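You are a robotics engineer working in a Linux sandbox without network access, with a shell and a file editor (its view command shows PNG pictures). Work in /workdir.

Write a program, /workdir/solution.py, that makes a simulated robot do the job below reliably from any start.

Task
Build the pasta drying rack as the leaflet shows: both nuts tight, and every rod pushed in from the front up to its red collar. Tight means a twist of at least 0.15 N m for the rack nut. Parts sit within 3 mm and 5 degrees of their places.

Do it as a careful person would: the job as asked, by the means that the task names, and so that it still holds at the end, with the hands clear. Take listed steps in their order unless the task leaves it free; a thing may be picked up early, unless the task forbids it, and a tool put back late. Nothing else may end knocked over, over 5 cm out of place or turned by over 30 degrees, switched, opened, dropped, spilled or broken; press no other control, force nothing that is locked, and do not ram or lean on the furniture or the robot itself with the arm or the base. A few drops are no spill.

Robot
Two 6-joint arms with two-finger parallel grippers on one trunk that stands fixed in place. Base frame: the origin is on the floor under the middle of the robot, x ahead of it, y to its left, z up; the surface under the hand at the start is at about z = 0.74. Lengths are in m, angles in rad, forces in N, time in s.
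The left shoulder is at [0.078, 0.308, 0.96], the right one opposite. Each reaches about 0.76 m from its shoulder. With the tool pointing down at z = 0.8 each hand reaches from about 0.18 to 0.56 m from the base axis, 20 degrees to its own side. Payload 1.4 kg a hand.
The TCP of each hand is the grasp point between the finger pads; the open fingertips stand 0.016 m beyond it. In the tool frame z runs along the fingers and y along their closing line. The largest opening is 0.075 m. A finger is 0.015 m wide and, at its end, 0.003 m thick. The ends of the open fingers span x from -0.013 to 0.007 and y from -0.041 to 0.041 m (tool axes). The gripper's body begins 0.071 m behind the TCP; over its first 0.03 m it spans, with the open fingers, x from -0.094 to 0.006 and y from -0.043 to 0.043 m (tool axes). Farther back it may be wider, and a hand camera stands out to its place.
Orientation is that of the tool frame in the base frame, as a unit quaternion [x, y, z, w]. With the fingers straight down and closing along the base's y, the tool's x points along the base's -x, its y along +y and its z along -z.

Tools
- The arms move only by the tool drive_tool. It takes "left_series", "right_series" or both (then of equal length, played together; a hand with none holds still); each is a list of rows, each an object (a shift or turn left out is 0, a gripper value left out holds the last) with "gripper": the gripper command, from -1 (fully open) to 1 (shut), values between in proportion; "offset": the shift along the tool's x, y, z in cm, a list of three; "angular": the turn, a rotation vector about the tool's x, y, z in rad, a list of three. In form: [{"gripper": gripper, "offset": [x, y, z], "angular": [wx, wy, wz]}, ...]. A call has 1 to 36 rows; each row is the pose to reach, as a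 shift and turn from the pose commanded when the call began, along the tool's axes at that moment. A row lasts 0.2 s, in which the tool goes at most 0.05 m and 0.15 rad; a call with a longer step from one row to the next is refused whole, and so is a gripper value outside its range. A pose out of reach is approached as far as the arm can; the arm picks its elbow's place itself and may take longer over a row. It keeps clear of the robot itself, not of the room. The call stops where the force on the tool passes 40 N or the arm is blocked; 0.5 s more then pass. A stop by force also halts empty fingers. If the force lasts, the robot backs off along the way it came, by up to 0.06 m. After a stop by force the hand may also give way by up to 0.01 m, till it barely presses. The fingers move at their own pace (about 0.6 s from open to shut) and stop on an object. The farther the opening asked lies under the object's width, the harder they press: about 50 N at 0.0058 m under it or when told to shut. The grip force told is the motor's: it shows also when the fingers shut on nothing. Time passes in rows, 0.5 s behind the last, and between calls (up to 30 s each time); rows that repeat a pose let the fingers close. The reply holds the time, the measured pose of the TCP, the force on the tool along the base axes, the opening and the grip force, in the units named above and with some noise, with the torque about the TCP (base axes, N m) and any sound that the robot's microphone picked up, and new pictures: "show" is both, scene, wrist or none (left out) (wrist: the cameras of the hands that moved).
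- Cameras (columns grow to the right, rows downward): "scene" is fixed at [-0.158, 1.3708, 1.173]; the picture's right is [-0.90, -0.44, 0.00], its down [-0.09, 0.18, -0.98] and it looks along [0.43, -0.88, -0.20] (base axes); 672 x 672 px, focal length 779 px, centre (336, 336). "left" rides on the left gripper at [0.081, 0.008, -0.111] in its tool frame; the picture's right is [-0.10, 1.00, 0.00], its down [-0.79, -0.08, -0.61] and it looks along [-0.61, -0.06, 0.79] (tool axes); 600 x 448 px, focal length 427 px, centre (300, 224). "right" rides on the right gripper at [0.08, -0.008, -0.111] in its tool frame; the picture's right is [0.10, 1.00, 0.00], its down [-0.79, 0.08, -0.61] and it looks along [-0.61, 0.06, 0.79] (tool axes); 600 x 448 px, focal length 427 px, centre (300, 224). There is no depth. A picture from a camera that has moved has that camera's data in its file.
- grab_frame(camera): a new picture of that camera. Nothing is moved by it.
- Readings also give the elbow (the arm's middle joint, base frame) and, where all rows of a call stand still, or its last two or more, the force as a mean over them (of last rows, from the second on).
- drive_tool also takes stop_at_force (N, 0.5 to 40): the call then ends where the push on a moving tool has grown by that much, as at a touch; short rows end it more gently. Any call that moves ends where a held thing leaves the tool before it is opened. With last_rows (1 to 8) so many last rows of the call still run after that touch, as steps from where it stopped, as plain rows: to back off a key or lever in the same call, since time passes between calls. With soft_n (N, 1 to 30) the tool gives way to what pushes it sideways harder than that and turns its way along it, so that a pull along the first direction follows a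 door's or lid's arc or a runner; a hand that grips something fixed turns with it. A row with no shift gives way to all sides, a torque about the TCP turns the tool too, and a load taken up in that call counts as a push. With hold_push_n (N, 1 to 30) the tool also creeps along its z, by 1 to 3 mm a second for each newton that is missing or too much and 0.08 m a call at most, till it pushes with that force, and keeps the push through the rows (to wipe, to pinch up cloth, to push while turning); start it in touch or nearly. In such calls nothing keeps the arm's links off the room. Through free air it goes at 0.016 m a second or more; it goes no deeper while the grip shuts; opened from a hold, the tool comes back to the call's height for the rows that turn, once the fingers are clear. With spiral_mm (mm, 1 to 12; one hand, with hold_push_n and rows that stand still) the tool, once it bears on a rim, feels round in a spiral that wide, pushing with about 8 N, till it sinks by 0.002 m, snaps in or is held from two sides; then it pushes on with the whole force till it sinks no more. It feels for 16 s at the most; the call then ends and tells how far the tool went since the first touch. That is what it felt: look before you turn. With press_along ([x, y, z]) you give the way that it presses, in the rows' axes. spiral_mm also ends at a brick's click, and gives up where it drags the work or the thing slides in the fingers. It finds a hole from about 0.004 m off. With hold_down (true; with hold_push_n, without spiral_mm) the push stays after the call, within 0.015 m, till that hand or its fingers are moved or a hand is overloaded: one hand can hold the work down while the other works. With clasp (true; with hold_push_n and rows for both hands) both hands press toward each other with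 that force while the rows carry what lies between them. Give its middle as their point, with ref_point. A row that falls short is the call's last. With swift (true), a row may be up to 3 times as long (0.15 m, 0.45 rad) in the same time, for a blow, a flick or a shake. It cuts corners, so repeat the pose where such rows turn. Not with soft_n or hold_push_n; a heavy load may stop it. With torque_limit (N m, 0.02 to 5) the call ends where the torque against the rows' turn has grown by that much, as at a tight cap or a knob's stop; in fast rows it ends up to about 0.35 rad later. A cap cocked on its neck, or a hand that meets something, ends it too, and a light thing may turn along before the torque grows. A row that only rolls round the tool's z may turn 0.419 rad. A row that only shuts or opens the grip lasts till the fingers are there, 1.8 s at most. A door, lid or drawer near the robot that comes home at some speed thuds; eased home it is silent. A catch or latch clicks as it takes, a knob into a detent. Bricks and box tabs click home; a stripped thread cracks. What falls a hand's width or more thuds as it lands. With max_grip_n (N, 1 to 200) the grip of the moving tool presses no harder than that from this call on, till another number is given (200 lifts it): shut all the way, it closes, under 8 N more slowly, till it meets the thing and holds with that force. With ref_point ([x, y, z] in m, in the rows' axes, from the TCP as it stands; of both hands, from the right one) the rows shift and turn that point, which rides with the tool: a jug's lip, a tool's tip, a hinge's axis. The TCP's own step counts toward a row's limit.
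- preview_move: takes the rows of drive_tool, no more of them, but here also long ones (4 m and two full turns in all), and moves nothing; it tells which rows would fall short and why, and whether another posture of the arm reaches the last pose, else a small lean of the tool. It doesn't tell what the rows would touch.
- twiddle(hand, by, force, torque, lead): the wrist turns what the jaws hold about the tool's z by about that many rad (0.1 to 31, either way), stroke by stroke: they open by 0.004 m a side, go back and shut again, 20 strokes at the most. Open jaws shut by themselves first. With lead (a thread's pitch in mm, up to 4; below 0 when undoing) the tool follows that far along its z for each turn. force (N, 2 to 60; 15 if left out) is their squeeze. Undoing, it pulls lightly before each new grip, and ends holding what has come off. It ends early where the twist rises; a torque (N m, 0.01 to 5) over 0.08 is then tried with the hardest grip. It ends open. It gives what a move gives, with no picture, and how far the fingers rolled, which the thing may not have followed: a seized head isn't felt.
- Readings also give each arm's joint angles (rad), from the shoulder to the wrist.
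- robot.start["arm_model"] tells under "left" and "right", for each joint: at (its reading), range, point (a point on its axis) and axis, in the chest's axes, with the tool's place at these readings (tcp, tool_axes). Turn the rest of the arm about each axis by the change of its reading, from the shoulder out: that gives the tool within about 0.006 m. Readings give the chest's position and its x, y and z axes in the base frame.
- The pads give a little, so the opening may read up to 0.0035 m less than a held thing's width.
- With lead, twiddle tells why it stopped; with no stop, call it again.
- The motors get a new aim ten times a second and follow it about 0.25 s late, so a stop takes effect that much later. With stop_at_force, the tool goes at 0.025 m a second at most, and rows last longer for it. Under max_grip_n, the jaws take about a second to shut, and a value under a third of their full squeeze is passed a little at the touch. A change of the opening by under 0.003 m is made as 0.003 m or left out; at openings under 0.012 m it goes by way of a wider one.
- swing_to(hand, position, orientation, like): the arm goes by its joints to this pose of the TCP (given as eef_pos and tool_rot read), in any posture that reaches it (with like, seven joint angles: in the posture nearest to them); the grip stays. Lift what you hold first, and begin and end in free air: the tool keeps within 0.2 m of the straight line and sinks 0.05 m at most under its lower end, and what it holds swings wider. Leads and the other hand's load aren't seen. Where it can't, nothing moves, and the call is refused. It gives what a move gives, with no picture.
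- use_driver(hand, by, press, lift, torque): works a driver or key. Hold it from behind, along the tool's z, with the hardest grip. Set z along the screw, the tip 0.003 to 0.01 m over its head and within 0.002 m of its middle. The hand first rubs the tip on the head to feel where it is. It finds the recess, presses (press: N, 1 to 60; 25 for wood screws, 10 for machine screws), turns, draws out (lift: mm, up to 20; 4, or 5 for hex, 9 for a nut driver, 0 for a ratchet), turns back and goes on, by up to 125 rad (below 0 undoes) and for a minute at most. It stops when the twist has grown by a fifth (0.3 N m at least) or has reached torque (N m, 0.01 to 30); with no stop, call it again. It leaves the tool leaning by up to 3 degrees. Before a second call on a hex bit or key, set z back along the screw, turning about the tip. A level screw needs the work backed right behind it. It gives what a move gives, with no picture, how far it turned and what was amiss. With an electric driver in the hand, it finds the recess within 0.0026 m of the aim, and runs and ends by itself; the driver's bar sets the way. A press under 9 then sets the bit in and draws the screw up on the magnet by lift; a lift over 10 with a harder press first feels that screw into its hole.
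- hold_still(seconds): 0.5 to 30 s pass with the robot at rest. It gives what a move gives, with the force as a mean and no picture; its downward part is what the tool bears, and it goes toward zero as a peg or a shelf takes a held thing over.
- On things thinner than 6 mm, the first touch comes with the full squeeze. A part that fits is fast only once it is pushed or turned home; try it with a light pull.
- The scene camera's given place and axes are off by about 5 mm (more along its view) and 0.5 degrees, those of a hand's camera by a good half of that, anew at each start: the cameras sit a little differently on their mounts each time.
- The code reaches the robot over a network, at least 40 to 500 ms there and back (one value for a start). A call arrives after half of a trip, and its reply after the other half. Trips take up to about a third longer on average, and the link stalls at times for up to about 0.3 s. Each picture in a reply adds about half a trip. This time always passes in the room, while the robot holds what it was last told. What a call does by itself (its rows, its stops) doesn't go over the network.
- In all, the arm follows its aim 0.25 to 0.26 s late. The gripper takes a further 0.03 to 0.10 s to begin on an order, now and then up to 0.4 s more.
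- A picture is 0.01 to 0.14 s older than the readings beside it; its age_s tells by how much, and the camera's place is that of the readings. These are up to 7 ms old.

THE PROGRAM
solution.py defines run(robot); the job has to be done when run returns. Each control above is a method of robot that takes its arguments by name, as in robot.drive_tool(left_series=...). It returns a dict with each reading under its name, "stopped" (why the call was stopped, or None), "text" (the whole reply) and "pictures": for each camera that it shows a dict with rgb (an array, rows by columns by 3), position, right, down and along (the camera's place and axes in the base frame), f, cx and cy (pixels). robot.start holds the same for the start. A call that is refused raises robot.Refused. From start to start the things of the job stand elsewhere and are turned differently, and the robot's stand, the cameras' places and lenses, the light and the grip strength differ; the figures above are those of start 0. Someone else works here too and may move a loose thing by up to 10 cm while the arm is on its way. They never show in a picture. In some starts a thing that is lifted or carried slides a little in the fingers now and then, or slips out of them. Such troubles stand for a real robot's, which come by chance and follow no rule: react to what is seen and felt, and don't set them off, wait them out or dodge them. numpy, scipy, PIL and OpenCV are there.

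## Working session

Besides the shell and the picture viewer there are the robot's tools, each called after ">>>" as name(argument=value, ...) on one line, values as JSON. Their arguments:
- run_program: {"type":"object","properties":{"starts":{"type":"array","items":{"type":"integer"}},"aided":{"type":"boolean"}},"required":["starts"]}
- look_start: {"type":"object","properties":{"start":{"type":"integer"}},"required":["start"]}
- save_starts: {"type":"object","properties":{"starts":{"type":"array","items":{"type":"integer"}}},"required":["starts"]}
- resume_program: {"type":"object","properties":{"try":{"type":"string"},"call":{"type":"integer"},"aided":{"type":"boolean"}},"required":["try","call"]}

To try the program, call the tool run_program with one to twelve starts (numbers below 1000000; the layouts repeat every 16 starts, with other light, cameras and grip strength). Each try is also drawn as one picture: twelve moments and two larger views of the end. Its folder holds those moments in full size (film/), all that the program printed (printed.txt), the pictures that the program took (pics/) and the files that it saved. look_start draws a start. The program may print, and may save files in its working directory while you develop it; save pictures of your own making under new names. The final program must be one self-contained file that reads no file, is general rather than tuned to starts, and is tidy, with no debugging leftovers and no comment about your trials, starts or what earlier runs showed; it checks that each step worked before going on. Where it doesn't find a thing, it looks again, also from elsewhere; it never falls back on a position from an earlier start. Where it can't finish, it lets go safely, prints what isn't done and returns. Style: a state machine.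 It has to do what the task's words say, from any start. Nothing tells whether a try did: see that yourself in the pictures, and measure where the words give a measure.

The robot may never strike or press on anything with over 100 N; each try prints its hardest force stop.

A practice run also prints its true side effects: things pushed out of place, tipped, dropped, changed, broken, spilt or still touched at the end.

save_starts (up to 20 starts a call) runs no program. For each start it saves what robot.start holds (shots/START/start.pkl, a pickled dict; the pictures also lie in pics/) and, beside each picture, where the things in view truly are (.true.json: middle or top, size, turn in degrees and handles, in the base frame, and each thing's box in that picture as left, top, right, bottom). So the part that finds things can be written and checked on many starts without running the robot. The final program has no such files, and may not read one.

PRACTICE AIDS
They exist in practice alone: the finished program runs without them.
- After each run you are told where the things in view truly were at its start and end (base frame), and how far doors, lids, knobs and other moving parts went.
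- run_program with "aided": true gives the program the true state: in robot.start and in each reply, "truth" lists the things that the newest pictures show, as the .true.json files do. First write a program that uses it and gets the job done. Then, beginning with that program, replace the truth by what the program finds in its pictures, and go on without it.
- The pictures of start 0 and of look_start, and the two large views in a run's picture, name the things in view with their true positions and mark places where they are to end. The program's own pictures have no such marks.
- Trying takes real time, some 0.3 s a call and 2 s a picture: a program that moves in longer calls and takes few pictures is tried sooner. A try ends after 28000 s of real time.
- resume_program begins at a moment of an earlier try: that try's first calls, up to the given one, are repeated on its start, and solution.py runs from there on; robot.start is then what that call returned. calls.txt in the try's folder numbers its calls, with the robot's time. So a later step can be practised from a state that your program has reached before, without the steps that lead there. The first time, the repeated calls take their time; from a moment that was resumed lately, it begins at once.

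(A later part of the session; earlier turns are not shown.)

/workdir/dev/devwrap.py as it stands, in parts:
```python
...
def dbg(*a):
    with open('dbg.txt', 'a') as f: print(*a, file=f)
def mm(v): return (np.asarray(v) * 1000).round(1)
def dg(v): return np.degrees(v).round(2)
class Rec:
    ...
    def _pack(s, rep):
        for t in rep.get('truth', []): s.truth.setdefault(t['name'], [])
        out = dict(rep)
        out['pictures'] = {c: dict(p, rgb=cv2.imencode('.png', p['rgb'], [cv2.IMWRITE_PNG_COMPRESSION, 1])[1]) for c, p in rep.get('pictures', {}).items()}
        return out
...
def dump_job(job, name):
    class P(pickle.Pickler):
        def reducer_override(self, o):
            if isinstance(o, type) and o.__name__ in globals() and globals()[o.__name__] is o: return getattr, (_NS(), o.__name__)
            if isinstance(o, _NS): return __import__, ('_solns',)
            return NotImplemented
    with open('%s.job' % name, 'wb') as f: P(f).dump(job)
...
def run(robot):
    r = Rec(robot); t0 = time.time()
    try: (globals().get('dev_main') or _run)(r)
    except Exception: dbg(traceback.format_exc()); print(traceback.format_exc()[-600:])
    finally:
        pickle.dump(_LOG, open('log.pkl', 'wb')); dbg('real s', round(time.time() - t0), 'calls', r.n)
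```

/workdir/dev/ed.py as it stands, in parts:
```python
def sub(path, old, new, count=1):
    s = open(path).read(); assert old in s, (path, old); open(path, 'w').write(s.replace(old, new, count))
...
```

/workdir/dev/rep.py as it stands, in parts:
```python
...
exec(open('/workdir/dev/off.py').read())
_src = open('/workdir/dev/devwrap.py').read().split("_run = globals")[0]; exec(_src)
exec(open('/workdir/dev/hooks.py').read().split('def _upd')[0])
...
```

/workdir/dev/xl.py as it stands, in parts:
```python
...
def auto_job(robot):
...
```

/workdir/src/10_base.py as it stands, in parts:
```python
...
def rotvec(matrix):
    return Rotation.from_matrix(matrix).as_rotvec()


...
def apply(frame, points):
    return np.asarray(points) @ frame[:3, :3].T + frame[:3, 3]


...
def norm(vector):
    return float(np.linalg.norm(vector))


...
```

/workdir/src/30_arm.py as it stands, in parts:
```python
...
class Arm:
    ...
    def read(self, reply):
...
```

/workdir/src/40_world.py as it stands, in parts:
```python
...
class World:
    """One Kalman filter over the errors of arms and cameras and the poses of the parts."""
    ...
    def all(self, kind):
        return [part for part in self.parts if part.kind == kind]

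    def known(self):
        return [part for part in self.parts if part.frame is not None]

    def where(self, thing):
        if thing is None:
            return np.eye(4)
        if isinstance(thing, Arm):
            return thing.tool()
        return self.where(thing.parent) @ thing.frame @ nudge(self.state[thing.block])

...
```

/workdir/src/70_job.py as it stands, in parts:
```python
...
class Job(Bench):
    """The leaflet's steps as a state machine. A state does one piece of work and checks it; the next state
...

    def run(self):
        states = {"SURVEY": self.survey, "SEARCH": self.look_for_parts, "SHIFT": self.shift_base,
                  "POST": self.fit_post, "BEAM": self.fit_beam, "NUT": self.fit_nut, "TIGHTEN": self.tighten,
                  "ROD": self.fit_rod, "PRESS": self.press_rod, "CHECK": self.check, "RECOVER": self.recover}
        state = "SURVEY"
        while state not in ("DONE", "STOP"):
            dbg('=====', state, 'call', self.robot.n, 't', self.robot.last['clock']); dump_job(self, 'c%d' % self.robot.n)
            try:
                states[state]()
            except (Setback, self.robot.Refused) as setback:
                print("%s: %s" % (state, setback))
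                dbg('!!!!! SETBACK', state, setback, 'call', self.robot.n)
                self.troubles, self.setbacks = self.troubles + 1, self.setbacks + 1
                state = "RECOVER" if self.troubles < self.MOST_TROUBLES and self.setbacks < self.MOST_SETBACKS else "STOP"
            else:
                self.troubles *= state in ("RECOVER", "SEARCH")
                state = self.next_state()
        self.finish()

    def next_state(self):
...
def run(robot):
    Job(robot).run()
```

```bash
        _, way, arm, start, end = cheapest(options)
        dbg('shift', way, arm.side, mm(start[:3, 3]), mm(end[:3, 3]))
        above = shifted(start, 0.05 * EZ)
        self.make_room(arm, [arm.solve(above), arm.solve(end)])
        self.go(arm, arm.solve(above), 0)
        arm.grip, arm.retreat = Grip(None, 0, 0, 0), above
        self.glide(arm, start, pace=0.4)
        arm.settle(start, close=0.002, square=0.03, tries=2)
        left = self.feed(arm, end, way, None, 20, 0.008)
        self.glide(arm, shifted(arm.tool(), -0.012 * way), pace=0.4)
        self.withdraw(arm)
        length = (end[:3, 3] - start[:3, 3]) @ way - 0.012
        self.world.put(self.base, shifted(frame, max(0, length - left) * way), LYING * [2, 2, 1, 1, 1, 1])
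        self.track(arm.side, {self.base: STILL})
        self.track("scene", {self.base: STILL})
        self.watch(arm, self.world.where(self.base)[:3, 3], elevation=60, distance=0.33)
        dbg('shifted by', mm(difference(self.world.where(self.base), frame)), 'strain', mm(self.strain(self.world.where(self.base))))

    # ---- what the insertions share

    def choose(self, parts, key):
        """The part in a hand, else the loose one for which key is least."""
        loose = [part for part in parts if part.frame is not None and not part.placed]
        if not loose:
            raise Setback("a %s is missing" % parts[0].kind)
        return min(loose, key=lambda part: (not isinstance(part.parent, Arm), key(self.world.where(part)[:3, 3])))

    def seating(self, arm, grip, least, part, seat, away, turns=(np.eye(4),)):
        """Cost, postures and turn of the easiest way to bring a part from away to its seat and draw back, or None."""
        empty = self.room(arm, grip.opening, ignore=[part])
        loaded = self.room(arm, grip.width, [(part, inverse(grip.frame))])
        ways = []
        for symmetry in turns:
            tool = seat @ symmetry @ grip.frame
            found = self.reach(empty, [shifted(tool, away), shifted(tool, away / 2), tool, tool @ BACK], least)
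            if found and loaded.gap(found[1][0]) > least:
                ways.append((found[0] + norm(rotvec(symmetry[:3, :3])) * (part.kind == "rod"), found[1], symmetry))
        return cheapest(ways)

    def present(self, arm, host, postures, points, elevation, facings):
        """Takes the held part to the first posture. There the other hand and the room's camera look at
        the points till the part's place against its host is sure."""
        world, part = self.world, self.held(arm)
        self.make_room(arm, postures)
        self.go(arm, postures[0])
        self.check_hold(arm)
        arm.retreat = arm.tool()
        self.track("scene", {host: SLIDE * [1, 1, 0, 0, 0, 0], self.base: NUDGED, part: SLIDE})
        for count, facing in enumerate(facings):
            doubts = [norm(world.doubt(part, host, point)[:3]) for point in points]
            dbg('doubts', mm(doubts))
            if count and max(doubts) < 0.0008:
                break
            self.watch(arm.partner, points[int(np.argmax(doubts))], postures, elevation, facing=facing)
            if part.expected > 10 and part.share() < 0.45:
                self.track(arm.partner.side, {part: SLIDE})

    def line_up(self, arm, goal, point, miss, within, square=0.012):
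        """Brings the held part to goal() till the other hand sees miss() within bounds."""
        for _ in range(4):
            self.glide(arm, goal(), pace=0.3)
            arm.settle(goal(), point, square=square)
            self.track(arm.partner.side, {self.held(arm): SLIDE / 2})
            dbg('line up', self.held(arm).kind, mm(miss()))
            if miss() < within:
                return

    def release(self, arm, frame, spread, host, retreat=None):
        """Lets go of a part that should now be at frame, and measures it. Returns its shift and turn from there."""
        world, part = self.world, self.held(arm)
        world.put(part, frame, STILL, host)
        world.loosen(part, spread, frame)
        meant, counts = part.frame, np.zeros(2)
        self.let_go(arm, retreat)
        for camera in (arm.partner.side, arm.side, "scene"):
            world.loosen(self.base, NUDGED)
            world.look(camera)
            counts += part.matched, part.expected
        miss = difference(inverse(meant) @ part.frame, np.eye(4))
        dbg('released', part.kind, counts, mm(miss[:3]), dg(miss[3:]))
        if counts[0] < 0.35 * counts[1]:
            world.forget(part)
            raise Setback("the %s did not stay in its place" % part.kind)
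        return miss

    # ---- posts

    def socket(self, end):
        return self.world.where(self.base) @ pose((end * HALF_SPAN, 0, BASE_SIZE[2] / 2))

    def fit_post(self):
        world = self.world
        taken = [np.sign(post.frame[0, 3]) for post in self.posts if post.placed]
        end = next(end for end in (1, -1) if end not in taken)
        post = self.choose(self.posts, lambda place: norm(place - self.socket(end)[:3, 3]))
        arm, (_, postures, symmetry) = self.fetch(post, lambda *choice: self.seating(
            *choice, post, self.socket(end), 0.035 * EZ, symmetries_of("post")))

        def goal(height):
            return shifted(self.socket(end) @ symmetry, height * EZ) @ inverse(post.frame)

        def miss():
            return norm(apply(inverse(self.socket(end)) @ world.where(post), -TENON_LENGTH * EZ)[:2])

        rim = self.socket(end)[:3, 3]
        sides = apply(self.socket(end), [(-end, 0.3, 0), (-0.3 * end, 1, 0), (-end, -0.5, 0)]) - rim
        self.present(arm, self.base, postures, [rim + 0.012 * EZ], 35, sides)
        for _ in range(3):
            self.line_up(arm, lambda: goal(TENON_LENGTH + 0.005), rim + 0.005 * EZ, miss, 0.0012)
            if self.feed(arm, goal(0), -EZ, rim, 8) < 0.003:
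                break
            self.track(arm.partner.side, {post: SLIDE * 3, self.base: NUDGED * 3})
        else:
            raise Setback("the post does not go into its socket")
        arm.lean(arm.joints, -12 * EZ, rim)
        arm.lean(arm.joints, 0 * EZ)
        self.feel_hold(arm)
        off = self.release(arm, self.socket(end) @ symmetry, [0.0004, 0.0004, 0.001, 0.015, 0.015, 0.01], self.base)
        if norm(off[:3]) > 0.002 or norm(off[3:5]) > 3 * DEG:
            raise Setback("the post does not stand right")
        post.placed = True

    # ---- beam

    def beam_seat(self):
        right, left = sorted((apply(self.world.where(post), POST_LENGTH * EZ) for post in self.posts),
                             key=lambda top: top[1])
        return flat(*((left + right) / 2 + BEAM_SIZE[2] / 2 * EZ), heading(left - right))

    def fit_beam(self):
        world, beam = self.world, self.choose([self.beam], norm)
        arm, (_, postures, _) = self.fetch(beam, lambda arm, grip, least: grip.width == BEAM_SIZE[2] and self.seating(
            arm, grip, least, beam, self.beam_seat(), (STUD_LENGTH + 0.018) * EZ))

        def goal(height):
            return shifted(self.beam_seat(), height * EZ) @ inverse(beam.frame)

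        def tips():
            return apply(self.beam_seat(), [(end * HALF_SPAN, 0, STUD_LENGTH - BEAM_SIZE[2] / 2) for end in (-1, 1)])

        def miss():
            bores = apply(world.where(beam), [(end * HALF_SPAN, 0, -BEAM_SIZE[2] / 2) for end in (-1, 1)])
            return np.linalg.norm((bores - tips())[:, :2], axis=1).max()

        self.present(arm, self.base, postures, tips(), 15, [None, -EX, arm.sign * -EY])
        for _ in range(3):
            self.line_up(arm, lambda: goal(STUD_LENGTH + 0.006), None, miss, 0.0016, 0.006)
            if self.feed(arm, goal(0), -EZ, None, 8) < 0.003:
                break
            self.track(arm.partner.side, {beam: SLIDE * 3, self.base: NUDGED * 3})
        else:
            raise Setback("the beam does not go over the studs")
        arm.lean(arm.joints, 0 * EZ)
        self.feel_hold(arm)
        off = self.release(arm, self.beam_seat(), [0.001, 0.001, 0.001, 0.01, 0.005, 0.004], self.base)
        if off[2] + abs(off[4]) * HALF_SPAN > 0.0025:
            raise Setback("the beam does not lie on the posts")
        for post in self.posts:
            world.put(post, world.where(post), [0.0005, 0.0005, 0.0003, 0.003, 0.003, 0.01], beam)
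        beam.placed = True

    # ---- nuts

    def nut_seat(self, post):
        return pose(apply(self.world.where(post), (POST_LENGTH + BEAM_SIZE[2]) * EZ))

    def stroke(self, arm, grip, least, post):
        """Cost and headings of the widest easy clockwise stroke of a hand about a post's stud, or None."""
        seat, space = self.nut_seat(post), self.room(arm, grip.opening, ignore=self.nuts)
        yaws = heading(seat[:3, 3] - arm.points[0]) + np.arange(60, -61, -15) * DEG
        tools = [seat @ pose(rotation=turn(yaw * EZ)) @ grip.frame for yaw in yaws]
        found = [self.reach(space, [tool, shifted(tool, 0.035 * EZ)], least - 0.003) for tool in tools]
        return cheapest((max(one[0] for one in found[first:last + 1]) + 6 / (last - first), yaws[first:last + 1])
                        for first, last in itertools.combinations(range(len(yaws)), 2)
                        if last - first > 1 and all(found[first:last + 1]))

    def fit_nut(self):
        world = self.world
        post = max((post for post in self.posts if not any(nut.parent is post for nut in self.nuts)),
                   key=lambda post: world.where(post)[1, 3])
        nut = self.choose(self.nuts, lambda place: -place[1])
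        arm, (_, yaws) = self.fetch(nut, lambda *choice: self.stroke(*choice, post))

        def goal(height, yaw=yaws[0]):
            return self.nut_seat(post) @ pose(height * EZ, turn(yaw * EZ)) @ inverse(nut.frame)

        def miss():
            return norm((world.where(nut) - self.nut_seat(post))[:2, 3])

        postures = [arm.solve(goal(0.03))] + [arm.solve(goal(0, yaw)) for yaw in yaws[::2]]
        tip = self.nut_seat(post)[:3, 3] + STUD_FREE * EZ
        self.present(arm, post, postures, [tip + 0.006 * EZ], 10, [-arm.sign * EY - 0.3 * EX, -EX])
        for _ in range(3):
            self.line_up(arm, lambda: goal(STUD_FREE + 0.004), tip, miss, 0.001)
            left = self.feed(arm, goal(0), -EZ, tip, 2.5, 0.004)
            dbg('nut left', mm(left), mm(miss()))
            if left < THREAD + 0.0025 and miss() < 0.004:
                break
            self.track(arm.partner.side, {nut: SLIDE * 3, self.base: NUDGED * 3})
        else:
            raise Setback("the nut does not go over the stud")
        self.glide(arm, *(goal(left, yaw) for yaw in yaws[1:]), pace=0.7, push=-2 * EZ)
        off = self.release(arm, shifted(self.nut_seat(post), THREAD * EZ), [0.001, 0.001, 0.002, 0.01, 0.01, 0], post,
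                           shifted(arm.tool(), 0.028 * EZ))
        if norm(off[:2]) > 0.003 or off[2] > 0.004:
            world.put(nut, world.where(nut), SLIDE)
            raise Setback("the nut does not sit on the stud")

    def tighten(self):
        """Turns a nut stroke by stroke in a light grip, which slips when it is down, and then wrings it."""
        nut = next(nut for nut in self.nuts if nut.parent in self.posts and not nut.placed)
        post, gap = nut.parent, np.clip(nut.frame[2, 3] - POST_LENGTH - BEAM_SIZE[2], 0, THREAD)
        option = cheapest((grip.cost + way[0] + self.whim(), arm, grip, way[1]) for arm in self.arms
                          for grip in grips_of("nut") for way in [self.stroke(arm, grip, 0.003, post)] if way)
        if option is None:
            raise Setback("neither arm can turn the nut")
        _, arm, grip, yaws = option
        dbg('tighten', arm.side, dg(np.arccos(-grip.frame[2, 2])), dg(yaws), 'gap', mm(gap))

        def goal(yaw, height=0.0005):
            return self.nut_seat(post) @ pose((max(0, gap) + height) * EZ, turn(yaw * EZ)) @ grip.frame

        def yaw_now():
            middle = yaws.mean()
            return middle + difference(arm.tool(), goal(middle))[5]

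        def regrip(yaw, force):
            arm.set_fingers(2 * NUT_RADIUS + 0.008)
            self.glide(arm, *map(goal, np.linspace(yaw_now(), yaw, 9)), pace=1.3)
            if norm(difference(goal(yaw), arm.tool())[:3]) > 0.002:
                arm.settle(goal(yaw), close=0.0015, square=0.03, tries=2)
            if abs(arm.set_fingers(0, force) - 2 * NUT_RADIUS) > 0.004:
                raise Setback("the %s hand lost the nut" % arm.side)

        postures = [arm.solve(goal(yaws[-1], 0.028))] + [arm.solve(goal(yaw)) for yaw in yaws[::2]]
        self.make_room(arm, postures)
        self.go(arm, postures[0], grip.opening)
        self.confirm(arm, nut)
        arm.grip, arm.retreat = grip, arm.tool()
        self.glide(arm, goal(yaws[-1]), pace=0.4)
        for count in itertools.count(1):
            regrip(yaws[0], 14)
            self.glide(arm, *map(goal, yaws[1:]), pace=1.1, push=-1.5 * EZ)
            gap -= PITCH * (yaws[0] - yaw_now()) / (2 * np.pi)
            dbg('stroke', count, 'gap', mm(gap), mm(difference(arm.tool(), goal(yaws[-1]))[:3]), mm(arm.opening), arm.torque[2])
            if arm.torque[2] > 0.15 or gap < -0.5 * PITCH:
                regrip(yaws[len(yaws) // 2 - 1], 200)
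                if self.wring(arm, goal, yaw_now):
                    break
                gap -= PITCH / 12
            if gap < -4 * PITCH:
                raise Setback("the nut does not get tight")
            if count % 5 == 0:
                self.world.put(nut, shifted(self.nut_seat(post), max(0, gap) * EZ), SLIDE * [1, 1, 3, 1, 1, 0], post)
                self.track(arm.side, {self.base: NUDGED})
        self.world.put(nut, self.nut_seat(post), SLIDE * [1, 1, 7, 1, 1, 0], post)
        self.let_go(arm, shifted(arm.tool(), 0.028 * EZ))
        self.track(arm.side, {self.beam: SLIDE / 2, self.base: NUDGED})
        nut.placed = True

    @staticmethod
    def wring(arm, goal, yaw_now):
        """Twists the nut in the hand with well over the torque that is asked for. Returns whether it withstood."""
        first, twist, torques = yaw_now(), 0.4, [0, 0]
        while twist < 1.25 and torques[-1] < 0.42 and first - yaw_now() < 30 * DEG:
            before = yaw_now()
            arm.lean(arm.solve(goal(before), arm.joints), 0 * EZ, rows=4, twist=-twist)
            torques.append(arm.torque[2])
            dbg('   wring', twist, dg(before - yaw_now()), arm.torque[2])
            twist += 0.1 * (before - yaw_now() < 1.5 * DEG)
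        arm.lean(arm.solve(goal(yaw_now()), arm.joints), 0 * EZ)
        return twist > 1.25 or torques[-1] >= 0.42 or min(torques[-2:]) > 0.33

    # ---- rods

    def rod_seat(self, hole):
        return self.world.where(self.beam) @ pose(hole * EX, turn(-np.pi / 2 * EZ))

    def rod_way(self, arm, grip, least, rod, hole, out):
        seat, rolls = self.rod_seat(hole), [pose(rotation=turn(roll * DEG * EX)) for roll in (0, -15, 15, -30, 30)]
        return grip.frame[0, 3] < COLLAR_BACK and self.seating(arm, grip, least, rod, seat, -out * seat[:3, 0], rolls)

    def fit_rod(self):
        """The holes are filled from the ends inward, each with the rod that lies farthest to its side."""
        world = self.world
        holes = [hole for hole in HOLES if not any(rod.placed and abs(rod.frame[0, 3] - hole) < 0.01 for rod in self.rods)]
        side = next((arm.sign for arm in self.arms if self.held(arm)), -1 if holes[0] < 0.01 else 1)
        rod = self.choose(self.rods, lambda place: -side * place[1] + 0.1 * self.whim())
        hole = min(holes, key=lambda hole: -side * hole + 0.03 * self.whim())
        arm, (_, postures, roll) = self.fetch(rod, lambda *choice: self.rod_way(*choice, rod, hole, ROD_STROKE + 0.012))
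        dbg('rod', hole, arm.side, 'roll', dg(rotvec(roll[:3, :3])[0]))

        def goal(out):
            return self.rod_seat(hole) @ pose(-out * EX) @ roll @ inverse(rod.frame)

        def miss():
            return norm(apply(inverse(self.rod_seat(hole)) @ world.where(rod), ROD_HALF * EX)[1:])

        mouth = apply(self.rod_seat(hole), -(BEAM_SIZE[1] / 2 + 0.004) * EX)
        self.present(arm, self.beam, postures, [mouth], 30, [-arm.sign * EY - 0.5 * EX, -EX])
        self.line_up(arm, lambda: goal(ROD_STROKE + 0.004), mouth, miss, 0.001)
        self.push_rod(arm, hole, goal, ROD_STROKE)

    def push_rod(self, arm, hole, goal, out):
        """Slides the held rod up to its collar. The frame gives way to the least push, which shows a rod that catches."""
        world, rod = self.world, self.held(arm)
        for stage, allowed in ((ROD_STROKE - 0.009, 0.0045), (0.095, 0.007), (0.05, 0.007), (0.008, 0.007)):
            if stage < out:
                self.glide(arm, goal(stage), pace=0.3)
                beam = world.probe(arm.partner.side, self.beam, [0, 0, 0, 0.03, 0, 0], self.socket(0))
                sway = -(inverse(world.where(self.beam)) @ beam)[1, 3]
                dbg('stage', mm(stage), 'sway', mm(sway), mm((inverse(self.rod_seat(hole)) @ world.where(rod))[:3, 3]))
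                if sway > allowed:
                    raise Setback("the rod catches in its hole")
        self.glide(arm, goal(-0.001), pace=0.3)
        arm.settle(goal(-0.002), close=0.001, square=0.03, tries=3)
        self.feel_hold(arm)
        dbg('home', mm((inverse(self.rod_seat(hole)) @ world.where(rod))[:3, 3]))
        off = self.release(arm, self.rod_seat(hole), [0.003, 0.0004, 0.0004, 0, 0.012, 0.012], self.beam)
        rod.placed = off[0] > -0.0015

    def press_rod(self):
        """Takes a rod that stands out of its hole by its near end and pushes it home."""
        world = self.world
        rod = next(rod for rod in self.rods if rod.parent is self.beam and not rod.placed)
        hole, out = HOLES[np.abs(HOLES - rod.frame[0, 3]).argmin()], rod.frame[1, 3]
        option = cheapest((grip.cost + way[0] + self.whim(), arm, grip, way[2]) for arm in self.arms
                          for grip in grips_of("rod") for way in [self.rod_way(arm, grip, 0.001, rod, hole, -0.001)] if way)
        if option is None:
            raise Setback("neither arm reaches a rod that stands out")
        _, arm, grip, roll = option
        self.grasp(arm, rod, grip, roll)
        arm.retreat = arm.tool()
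        self.push_rod(arm, hole, lambda out: self.rod_seat(hole) @ pose(-out * EX) @ roll @ inverse(rod.frame), out)
        if not rod.placed:
            raise Setback("a rod does not go in up to its collar")

    # ---- the last look

    def check(self):
        """Looks the rack over, and takes up again whatever is not home."""
        world = self.world
        counts = {part: np.zeros(2) for part in self.rods + self.nuts}
        for part in counts:
            world.loosen(part, [0.002, 0, 0, 0, 0.005, 0.005] if part.kind == "rod" else [0, 0, 0.001, 0, 0, 0], world.where(part))
        for arm in self.arms:
            self.park(arm.partner)
            for place, elevation in ((0.04, 55), (0.13, 50), (HALF_SPAN, 10)):
                if self.watch(arm, apply(world.where(self.beam), (arm.sign * place, 0.02, 0.01)), elevation=elevation):
                    for part, count in counts.items():
                        count += part.matched, part.expected
        for part, (matched, expected) in counts.items():
            out = part.frame[1, 3] if part.kind == "rod" else part.frame[2, 3] - POST_LENGTH - BEAM_SIZE[2]
            dbg('check', part.kind, matched, expected, mm(out))
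            part.placed = out < 0.002
            if matched < 0.3 * expected:
                world.forget(part)
        self.checked = all(part.placed for part in counts)
        if not self.checked:
            raise Setback("a part is not home")


def run(robot):
    Job(robot).run()
E
dev/build.sh final >/dev/null && echo ok
cat > dev/pl5.py <<'E'
exec(open('/workdir/dev/off.py').read())
import time
for n in map(int, sys.argv[1:]):
    job = true_job(n); w = job.world; z = np.zeros(6); t0 = time.time()
    job.first_poses = {p: w.where(p) for p in w.known()}
    frame = w.where(job.base); line = '%2d strain %s' % (n, mm(job.strain(frame))); options = []
    for way, length in itertools.product([sign * axis for sign in (-1, 1) for axis in frame[:3, :2].T], (0.02, 0.03, 0.04)):
        goal = shifted(frame, length * way)
        if job.strain(goal) < job.strain(frame) - 0.003 and job.is_clear(job.base, goal, 0.008):
            options += [(1000 * job.strain(goal) + 50 * length + cost, way, length, *rest) for cost, *rest in job.push_options(frame, way, length)]
    if options:
        o = cheapest(options); w.put(job.base, shifted(frame, o[1] * o[2]), z); line += ' shift %s %s %s (%d) -> %s' % (o[1], o[2], o[3].side, len(options), mm(job.strain(w.where(job.base))))
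    def direct(part, plan):
        every = [(grip.cost, arm, grip) for arm in job.arms for grip in grips_of(part.kind)]
        finals = [(cost + way[0], arm, grip) for cost, arm, grip in every for way in [plan(arm, grip, 0.003)] if way]
        o = cheapest(job.pick_options(part, w.where(part), finals))
        return ' %s%d:%s' % (part.kind[0], len(finals), '%s%.1f' % (o[1].side[0], o[0]) if o else '--')
    for end in (1, -1):
        post = job.choose(job.posts, lambda place: norm(place - job.socket(end)[:3, 3]))
        line += direct(post, lambda *c: job.seating(*c, post, job.socket(end), 0.035 * EZ, symmetries_of("post")))
        w.put(post, job.socket(end), z, job.base); post.placed = True
    line += direct(job.beam, lambda arm, grip, least: grip.width == BEAM_SIZE[2] and job.seating(arm, grip, least, job.beam, job.beam_seat(), 0.054 * EZ))
    w.put(job.beam, job.beam_seat(), z, job.base)
    for post in sorted(job.posts, key=lambda p: -w.where(p)[1, 3]):
        if not any(p.frame is not None and not p.placed for p in job.nuts): break
        nut = job.choose(job.nuts, lambda place: -place[1])
        line += direct(nut, lambda *c: job.stroke(*c, post)); w.put(nut, job.nut_seat(post), z, post); nut.placed = True
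    for k in (0, 1, 2, 3, 4, 8, 7, 6, 5):
        side = -1 if k < 5 else 1
        rods = [r for r in job.rods if r.frame is not None and not r.placed and side * (w.where(r)[1, 3] - frame[1, 3]) > 0]
        if not rods: line += ' ?'; continue
        rod = job.choose(rods, lambda place: -side * place[1])
        line += direct(rod, lambda *c: job.rod_way(*c, rod, HOLES[k], ROD_STROKE + 0.012)); w.put(rod, job.rod_seat(HOLES[k]), z, job.beam); rod.placed = True
    print(line, '%.0fs' % (time.time() - t0), flush=True)
E
(python3 dev/pl5.py 0 1 2 3 4 5 6 7 > /tmp/a.txt 2>&1 & python3 dev/pl5.py 8 9 10 11 12 13 14 15 > /tmp/b.txt 2>&1; wait); cat /tmp/a.txt /tmp/b.txt
```

```text
ok
 0 strain 0.0 p10:l0.0 p10:r0.2 b21:-- n4:l3.2 r5:r0.7 r6:r0.8 r6:r0.9 r6:r1.0 r6:r0.8 r6:l0.2 r6:l0.4 r6:l0.6 r6:l0.8 30s
 1 strain 0.0 p9:l0.2 p14:l0.0 b23:-- n4:-- n6:-- r5:r1.9 r6:r1.3 r5:r1.6 r6:r0.9 r6:l0.6 r5:l1.3 r5:l0.9 r5:l0.8 r6:l0.7 32s
 2 strain 0.0 p11:l0.0 p12:r0.2 b38:-- n4:l2.0 n3:r1.9 r4:r0.0 r6:r0.1 r5:r0.2 r6:r0.3 r6:r0.5 r5:l0.3 r5:l0.2 r5:l0.5 r6:l0.8 29s
 3 strain 0.0 p11:l0.4 p11:l0.6 b45:-- n3:l2.2 n3:r2.6 r4:r0.0 r5:r0.2 r4:r0.4 r6:r0.5 r6:r0.8 r5:l0.0 r5:l0.0 r5:l0.0 r5:l0.0 26s
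 4 strain 0.0 p11:l1.2 p11:l0.6 b45:-- n3:l1.8 n3:r1.3 r4:r0.2 r5:r0.5 r4:r0.6 r6:r0.7 r6:r0.8 r4:l0.0 r5:l0.0 r5:l0.0 r6:l0.1 31s
 5 strain 38.3 shift [ 1. -0. -0.] 0.04 right (51) -> 0.0 p7:l0.0 p14:l0.0 b23:-- n4:-- n6:l1.7 r5:r1.7 r6:r1.0 r5:l0.4 r6:l0.0 r5:l0.1 r1:l1.0 r4:l0.7 r5:l0.7 r5:l0.8 35s
 6 strain 0.0 p9:l0.0 p13:r0.0 b27:-- n4:l3.7 n5:r2.5 r5:r1.6 r6:r1.1 r5:r1.4 r6:r1.2 r6:r1.1 r5:l1.7 r5:l1.2 r5:l1.2 r6:l1.3 31s
 7 strain 0.0 p13:l0.0 p10:r0.0 b29:-- n5:l3.7 n4:-- r5:r1.3 r5:r0.7 r6:r1.1 r6:r1.3 r6:r1.5 r6:l1.6 r6:l0.7 r5:l0.8 r6:l0.8 27s
 8 strain 0.0 p10:l0.0 p10:r0.0 b27:-- n4:l2.8 n4:r3.1 r5:r1.1 r6:r0.5 r6:r0.6 r6:r0.4 r6:r0.1 r5:l0.5 r6:l0.5 r6:l0.6 r6:l0.6 31s
 9 strain 0.0 p5:l0.9 p13:l0.2 b31:-- n4:l1.9 n5:l2.3 r5:r0.9 r6:r0.6 r6:r0.6 r5:r0.3 r5:l0.4 r2:l0.8 r4:l0.5 r5:l0.3 r5:l0.4 30s
10 strain 0.0 p12:l0.2 p11:r0.2 b45:-- n3:l1.3 n3:r1.4 r4:r0.0 r5:r0.0 r5:r0.0 r6:r0.0 r6:r0.3 r5:l0.0 r5:l0.0 r5:l0.0 r5:l0.0 30s
11 strain 0.0 p11:l1.3 p11:r0.2 b45:-- n3:l2.3 n3:r1.7 r4:r0.0 r5:r0.0 r5:r0.0 r6:r0.0 r6:r0.0 r4:l0.0 r5:l0.0 r5:l0.0 r6:l0.0 27s
12 strain 19.3 shift [ 0.0175 -0.9998 -0.    ] 0.03 left (30) -> 0.0 p9:l0.3 p14:r0.0 b22:-- n4:l2.6 r6:r1.3 r6:r1.2 r5:r1.4 r6:l0.4 r6:l0.2 r4:l1.0 r5:l0.7 r5:l0.5 r6:l0.6 30s
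13 strain 0.0 p10:l0.2 p10:r0.0 b20:-- n4:l3.8 r5:r0.9 r6:r1.1 r6:r1.4 r6:r1.6 r6:r1.6 r6:l0.6 r6:l0.6 r6:l1.0 r6:l1.3 29s
14 strain 0.0 p7:l0.2 p13:l0.6 b35:-- n3:l1.3 n3:r2.3 r5:r0.3 r5:r0.3 r4:r0.7 r4:r0.7 r4:r3.0 r3:l0.2 r3:l0.2 r3:l0.2 r3:l0.0 27s
15 strain 0.0 p11:l0.2 p9:r0.2 b50:-- n3:l1.4 n3:r2.0 r4:r0.0 r5:r0.0 r4:r0.0 r5:r0.0 r6:r0.0 r4:l0.0 r5:l0.0 r4:l0.0 r5:l0.0 29s
```

```bash
cd /workdir; df -h . | tail -1; du -sh runs; du -sh runs/012_start0/* | sort -h | tail -6; ls runs/012_start0/pics | wc -l
cat >> dev/hooks.py <<'E'

_upd0 = World.update
def _upd2(self, picture):
    _upd0(self, picture)
    names = {'base': 'rack base', 'beam': 'rack beam', 'post': 'rack post', 'nut': 'rack nut', 'rod': 'drying rod', 'rest': 'post rest'}
    tr = self.robot.last.get('truth', [])
    base = self.all('base')[0]; tb = [t for t in tr if t['name'] == 'rack base']
    if tb and base.frame is not None: self._gauge = self.where(base)[:3, 3] - tb[0]['centre']
    for p in self.known():
        if isinstance(p.parent, Arm):
            c = apply(self.where(p), {'post': (0, 0, 0.104), 'nut': (0, 0, 0.01)}.get(p.kind, (0, 0, 0))) - getattr(self, '_gauge', 0)
            cand = [t for t in tr if t['name'] == names[p.kind]]
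            if cand:
                t = min(cand, key=lambda t: norm(c - t['centre']))
                dbg('      held', p.kind, 'est-true', mm(c - t['centre']), 'true', t['centre'], t['yaw'], t['tilt'], 'inhand', mm(p.frame[:3, 3]), dg(rotvec(p.frame[:3, :3] @ p.parent.grip.frame[:3, :3])))
World.update = _upd2
E
python3 - <<'E'
exec(open('/workdir/dev/ed.py').read())
sub('/workdir/dev/devwrap.py', "cv2.imencode('.png', p['rgb'], [cv2.IMWRITE_PNG_COMPRESSION, 1])[1]", "cv2.imencode('.jpg', p['rgb'], [cv2.IMWRITE_JPEG_QUALITY, 97, cv2.IMWRITE_JPEG_SAMPLING_FACTOR, cv2.IMWRITE_JPEG_SAMPLING_FACTOR_444])[1]")
import cv2; print(cv2.__version__, cv2.IMWRITE_JPEG_SAMPLING_FACTOR)
E
cat >> dev/xl.py <<'E'
def resume_main(robot):
    job = auto_job(robot)
    for k, v in Job(robot).__dict__.items(): job.__dict__.setdefault(k, v)
    job.run(job.next_state() if not job._state == 'RECOVER' else 'RECOVER')
E
python3 - <<'E'
exec(open('/workdir/dev/ed.py').read())
sub('/workdir/src/70_job.py', '''    def run(self):
''', '''    def run(self, state="SURVEY"):
''')
sub('/workdir/src/70_job.py', '''        state = "SURVEY"
''', '')
sub('/workdir/src/70_job.py', "; dump_job(self, 'c%d' % self.robot.n)", "; self._state = state; dump_job(self, 'c%d' % self.robot.n)")
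sub('/workdir/dev/xl.py', "    for k, v in Job(robot).__dict__.items(): job.__dict__.setdefault(k, v)\n    job.run(job.next_state() if not job._state == 'RECOVER' else 'RECOVER')", "    job.run(job._state)")
sub('/workdir/dev/devwrap.py', "(globals().get('dev_main') or _run)(r)", "(globals().get('dev_main') or (resume_main if robot.start['clock'] > 1 else _run))(r)")
E
dev/build.sh dev dev/hooks.py dev/xl.py
```

```text
/dev/vda        252G  2.7G   79G   4% /
1.2G	runs
532K	runs/012_start0/c78.job
1.1M	runs/012_start0/film.png
2.3M	runs/012_start0/film
3.3M	runs/012_start0/fit
26M	runs/012_start0/pics
28M	runs/012_start0/log.pkl
130
4.12.0 7
2264 solution.py
```

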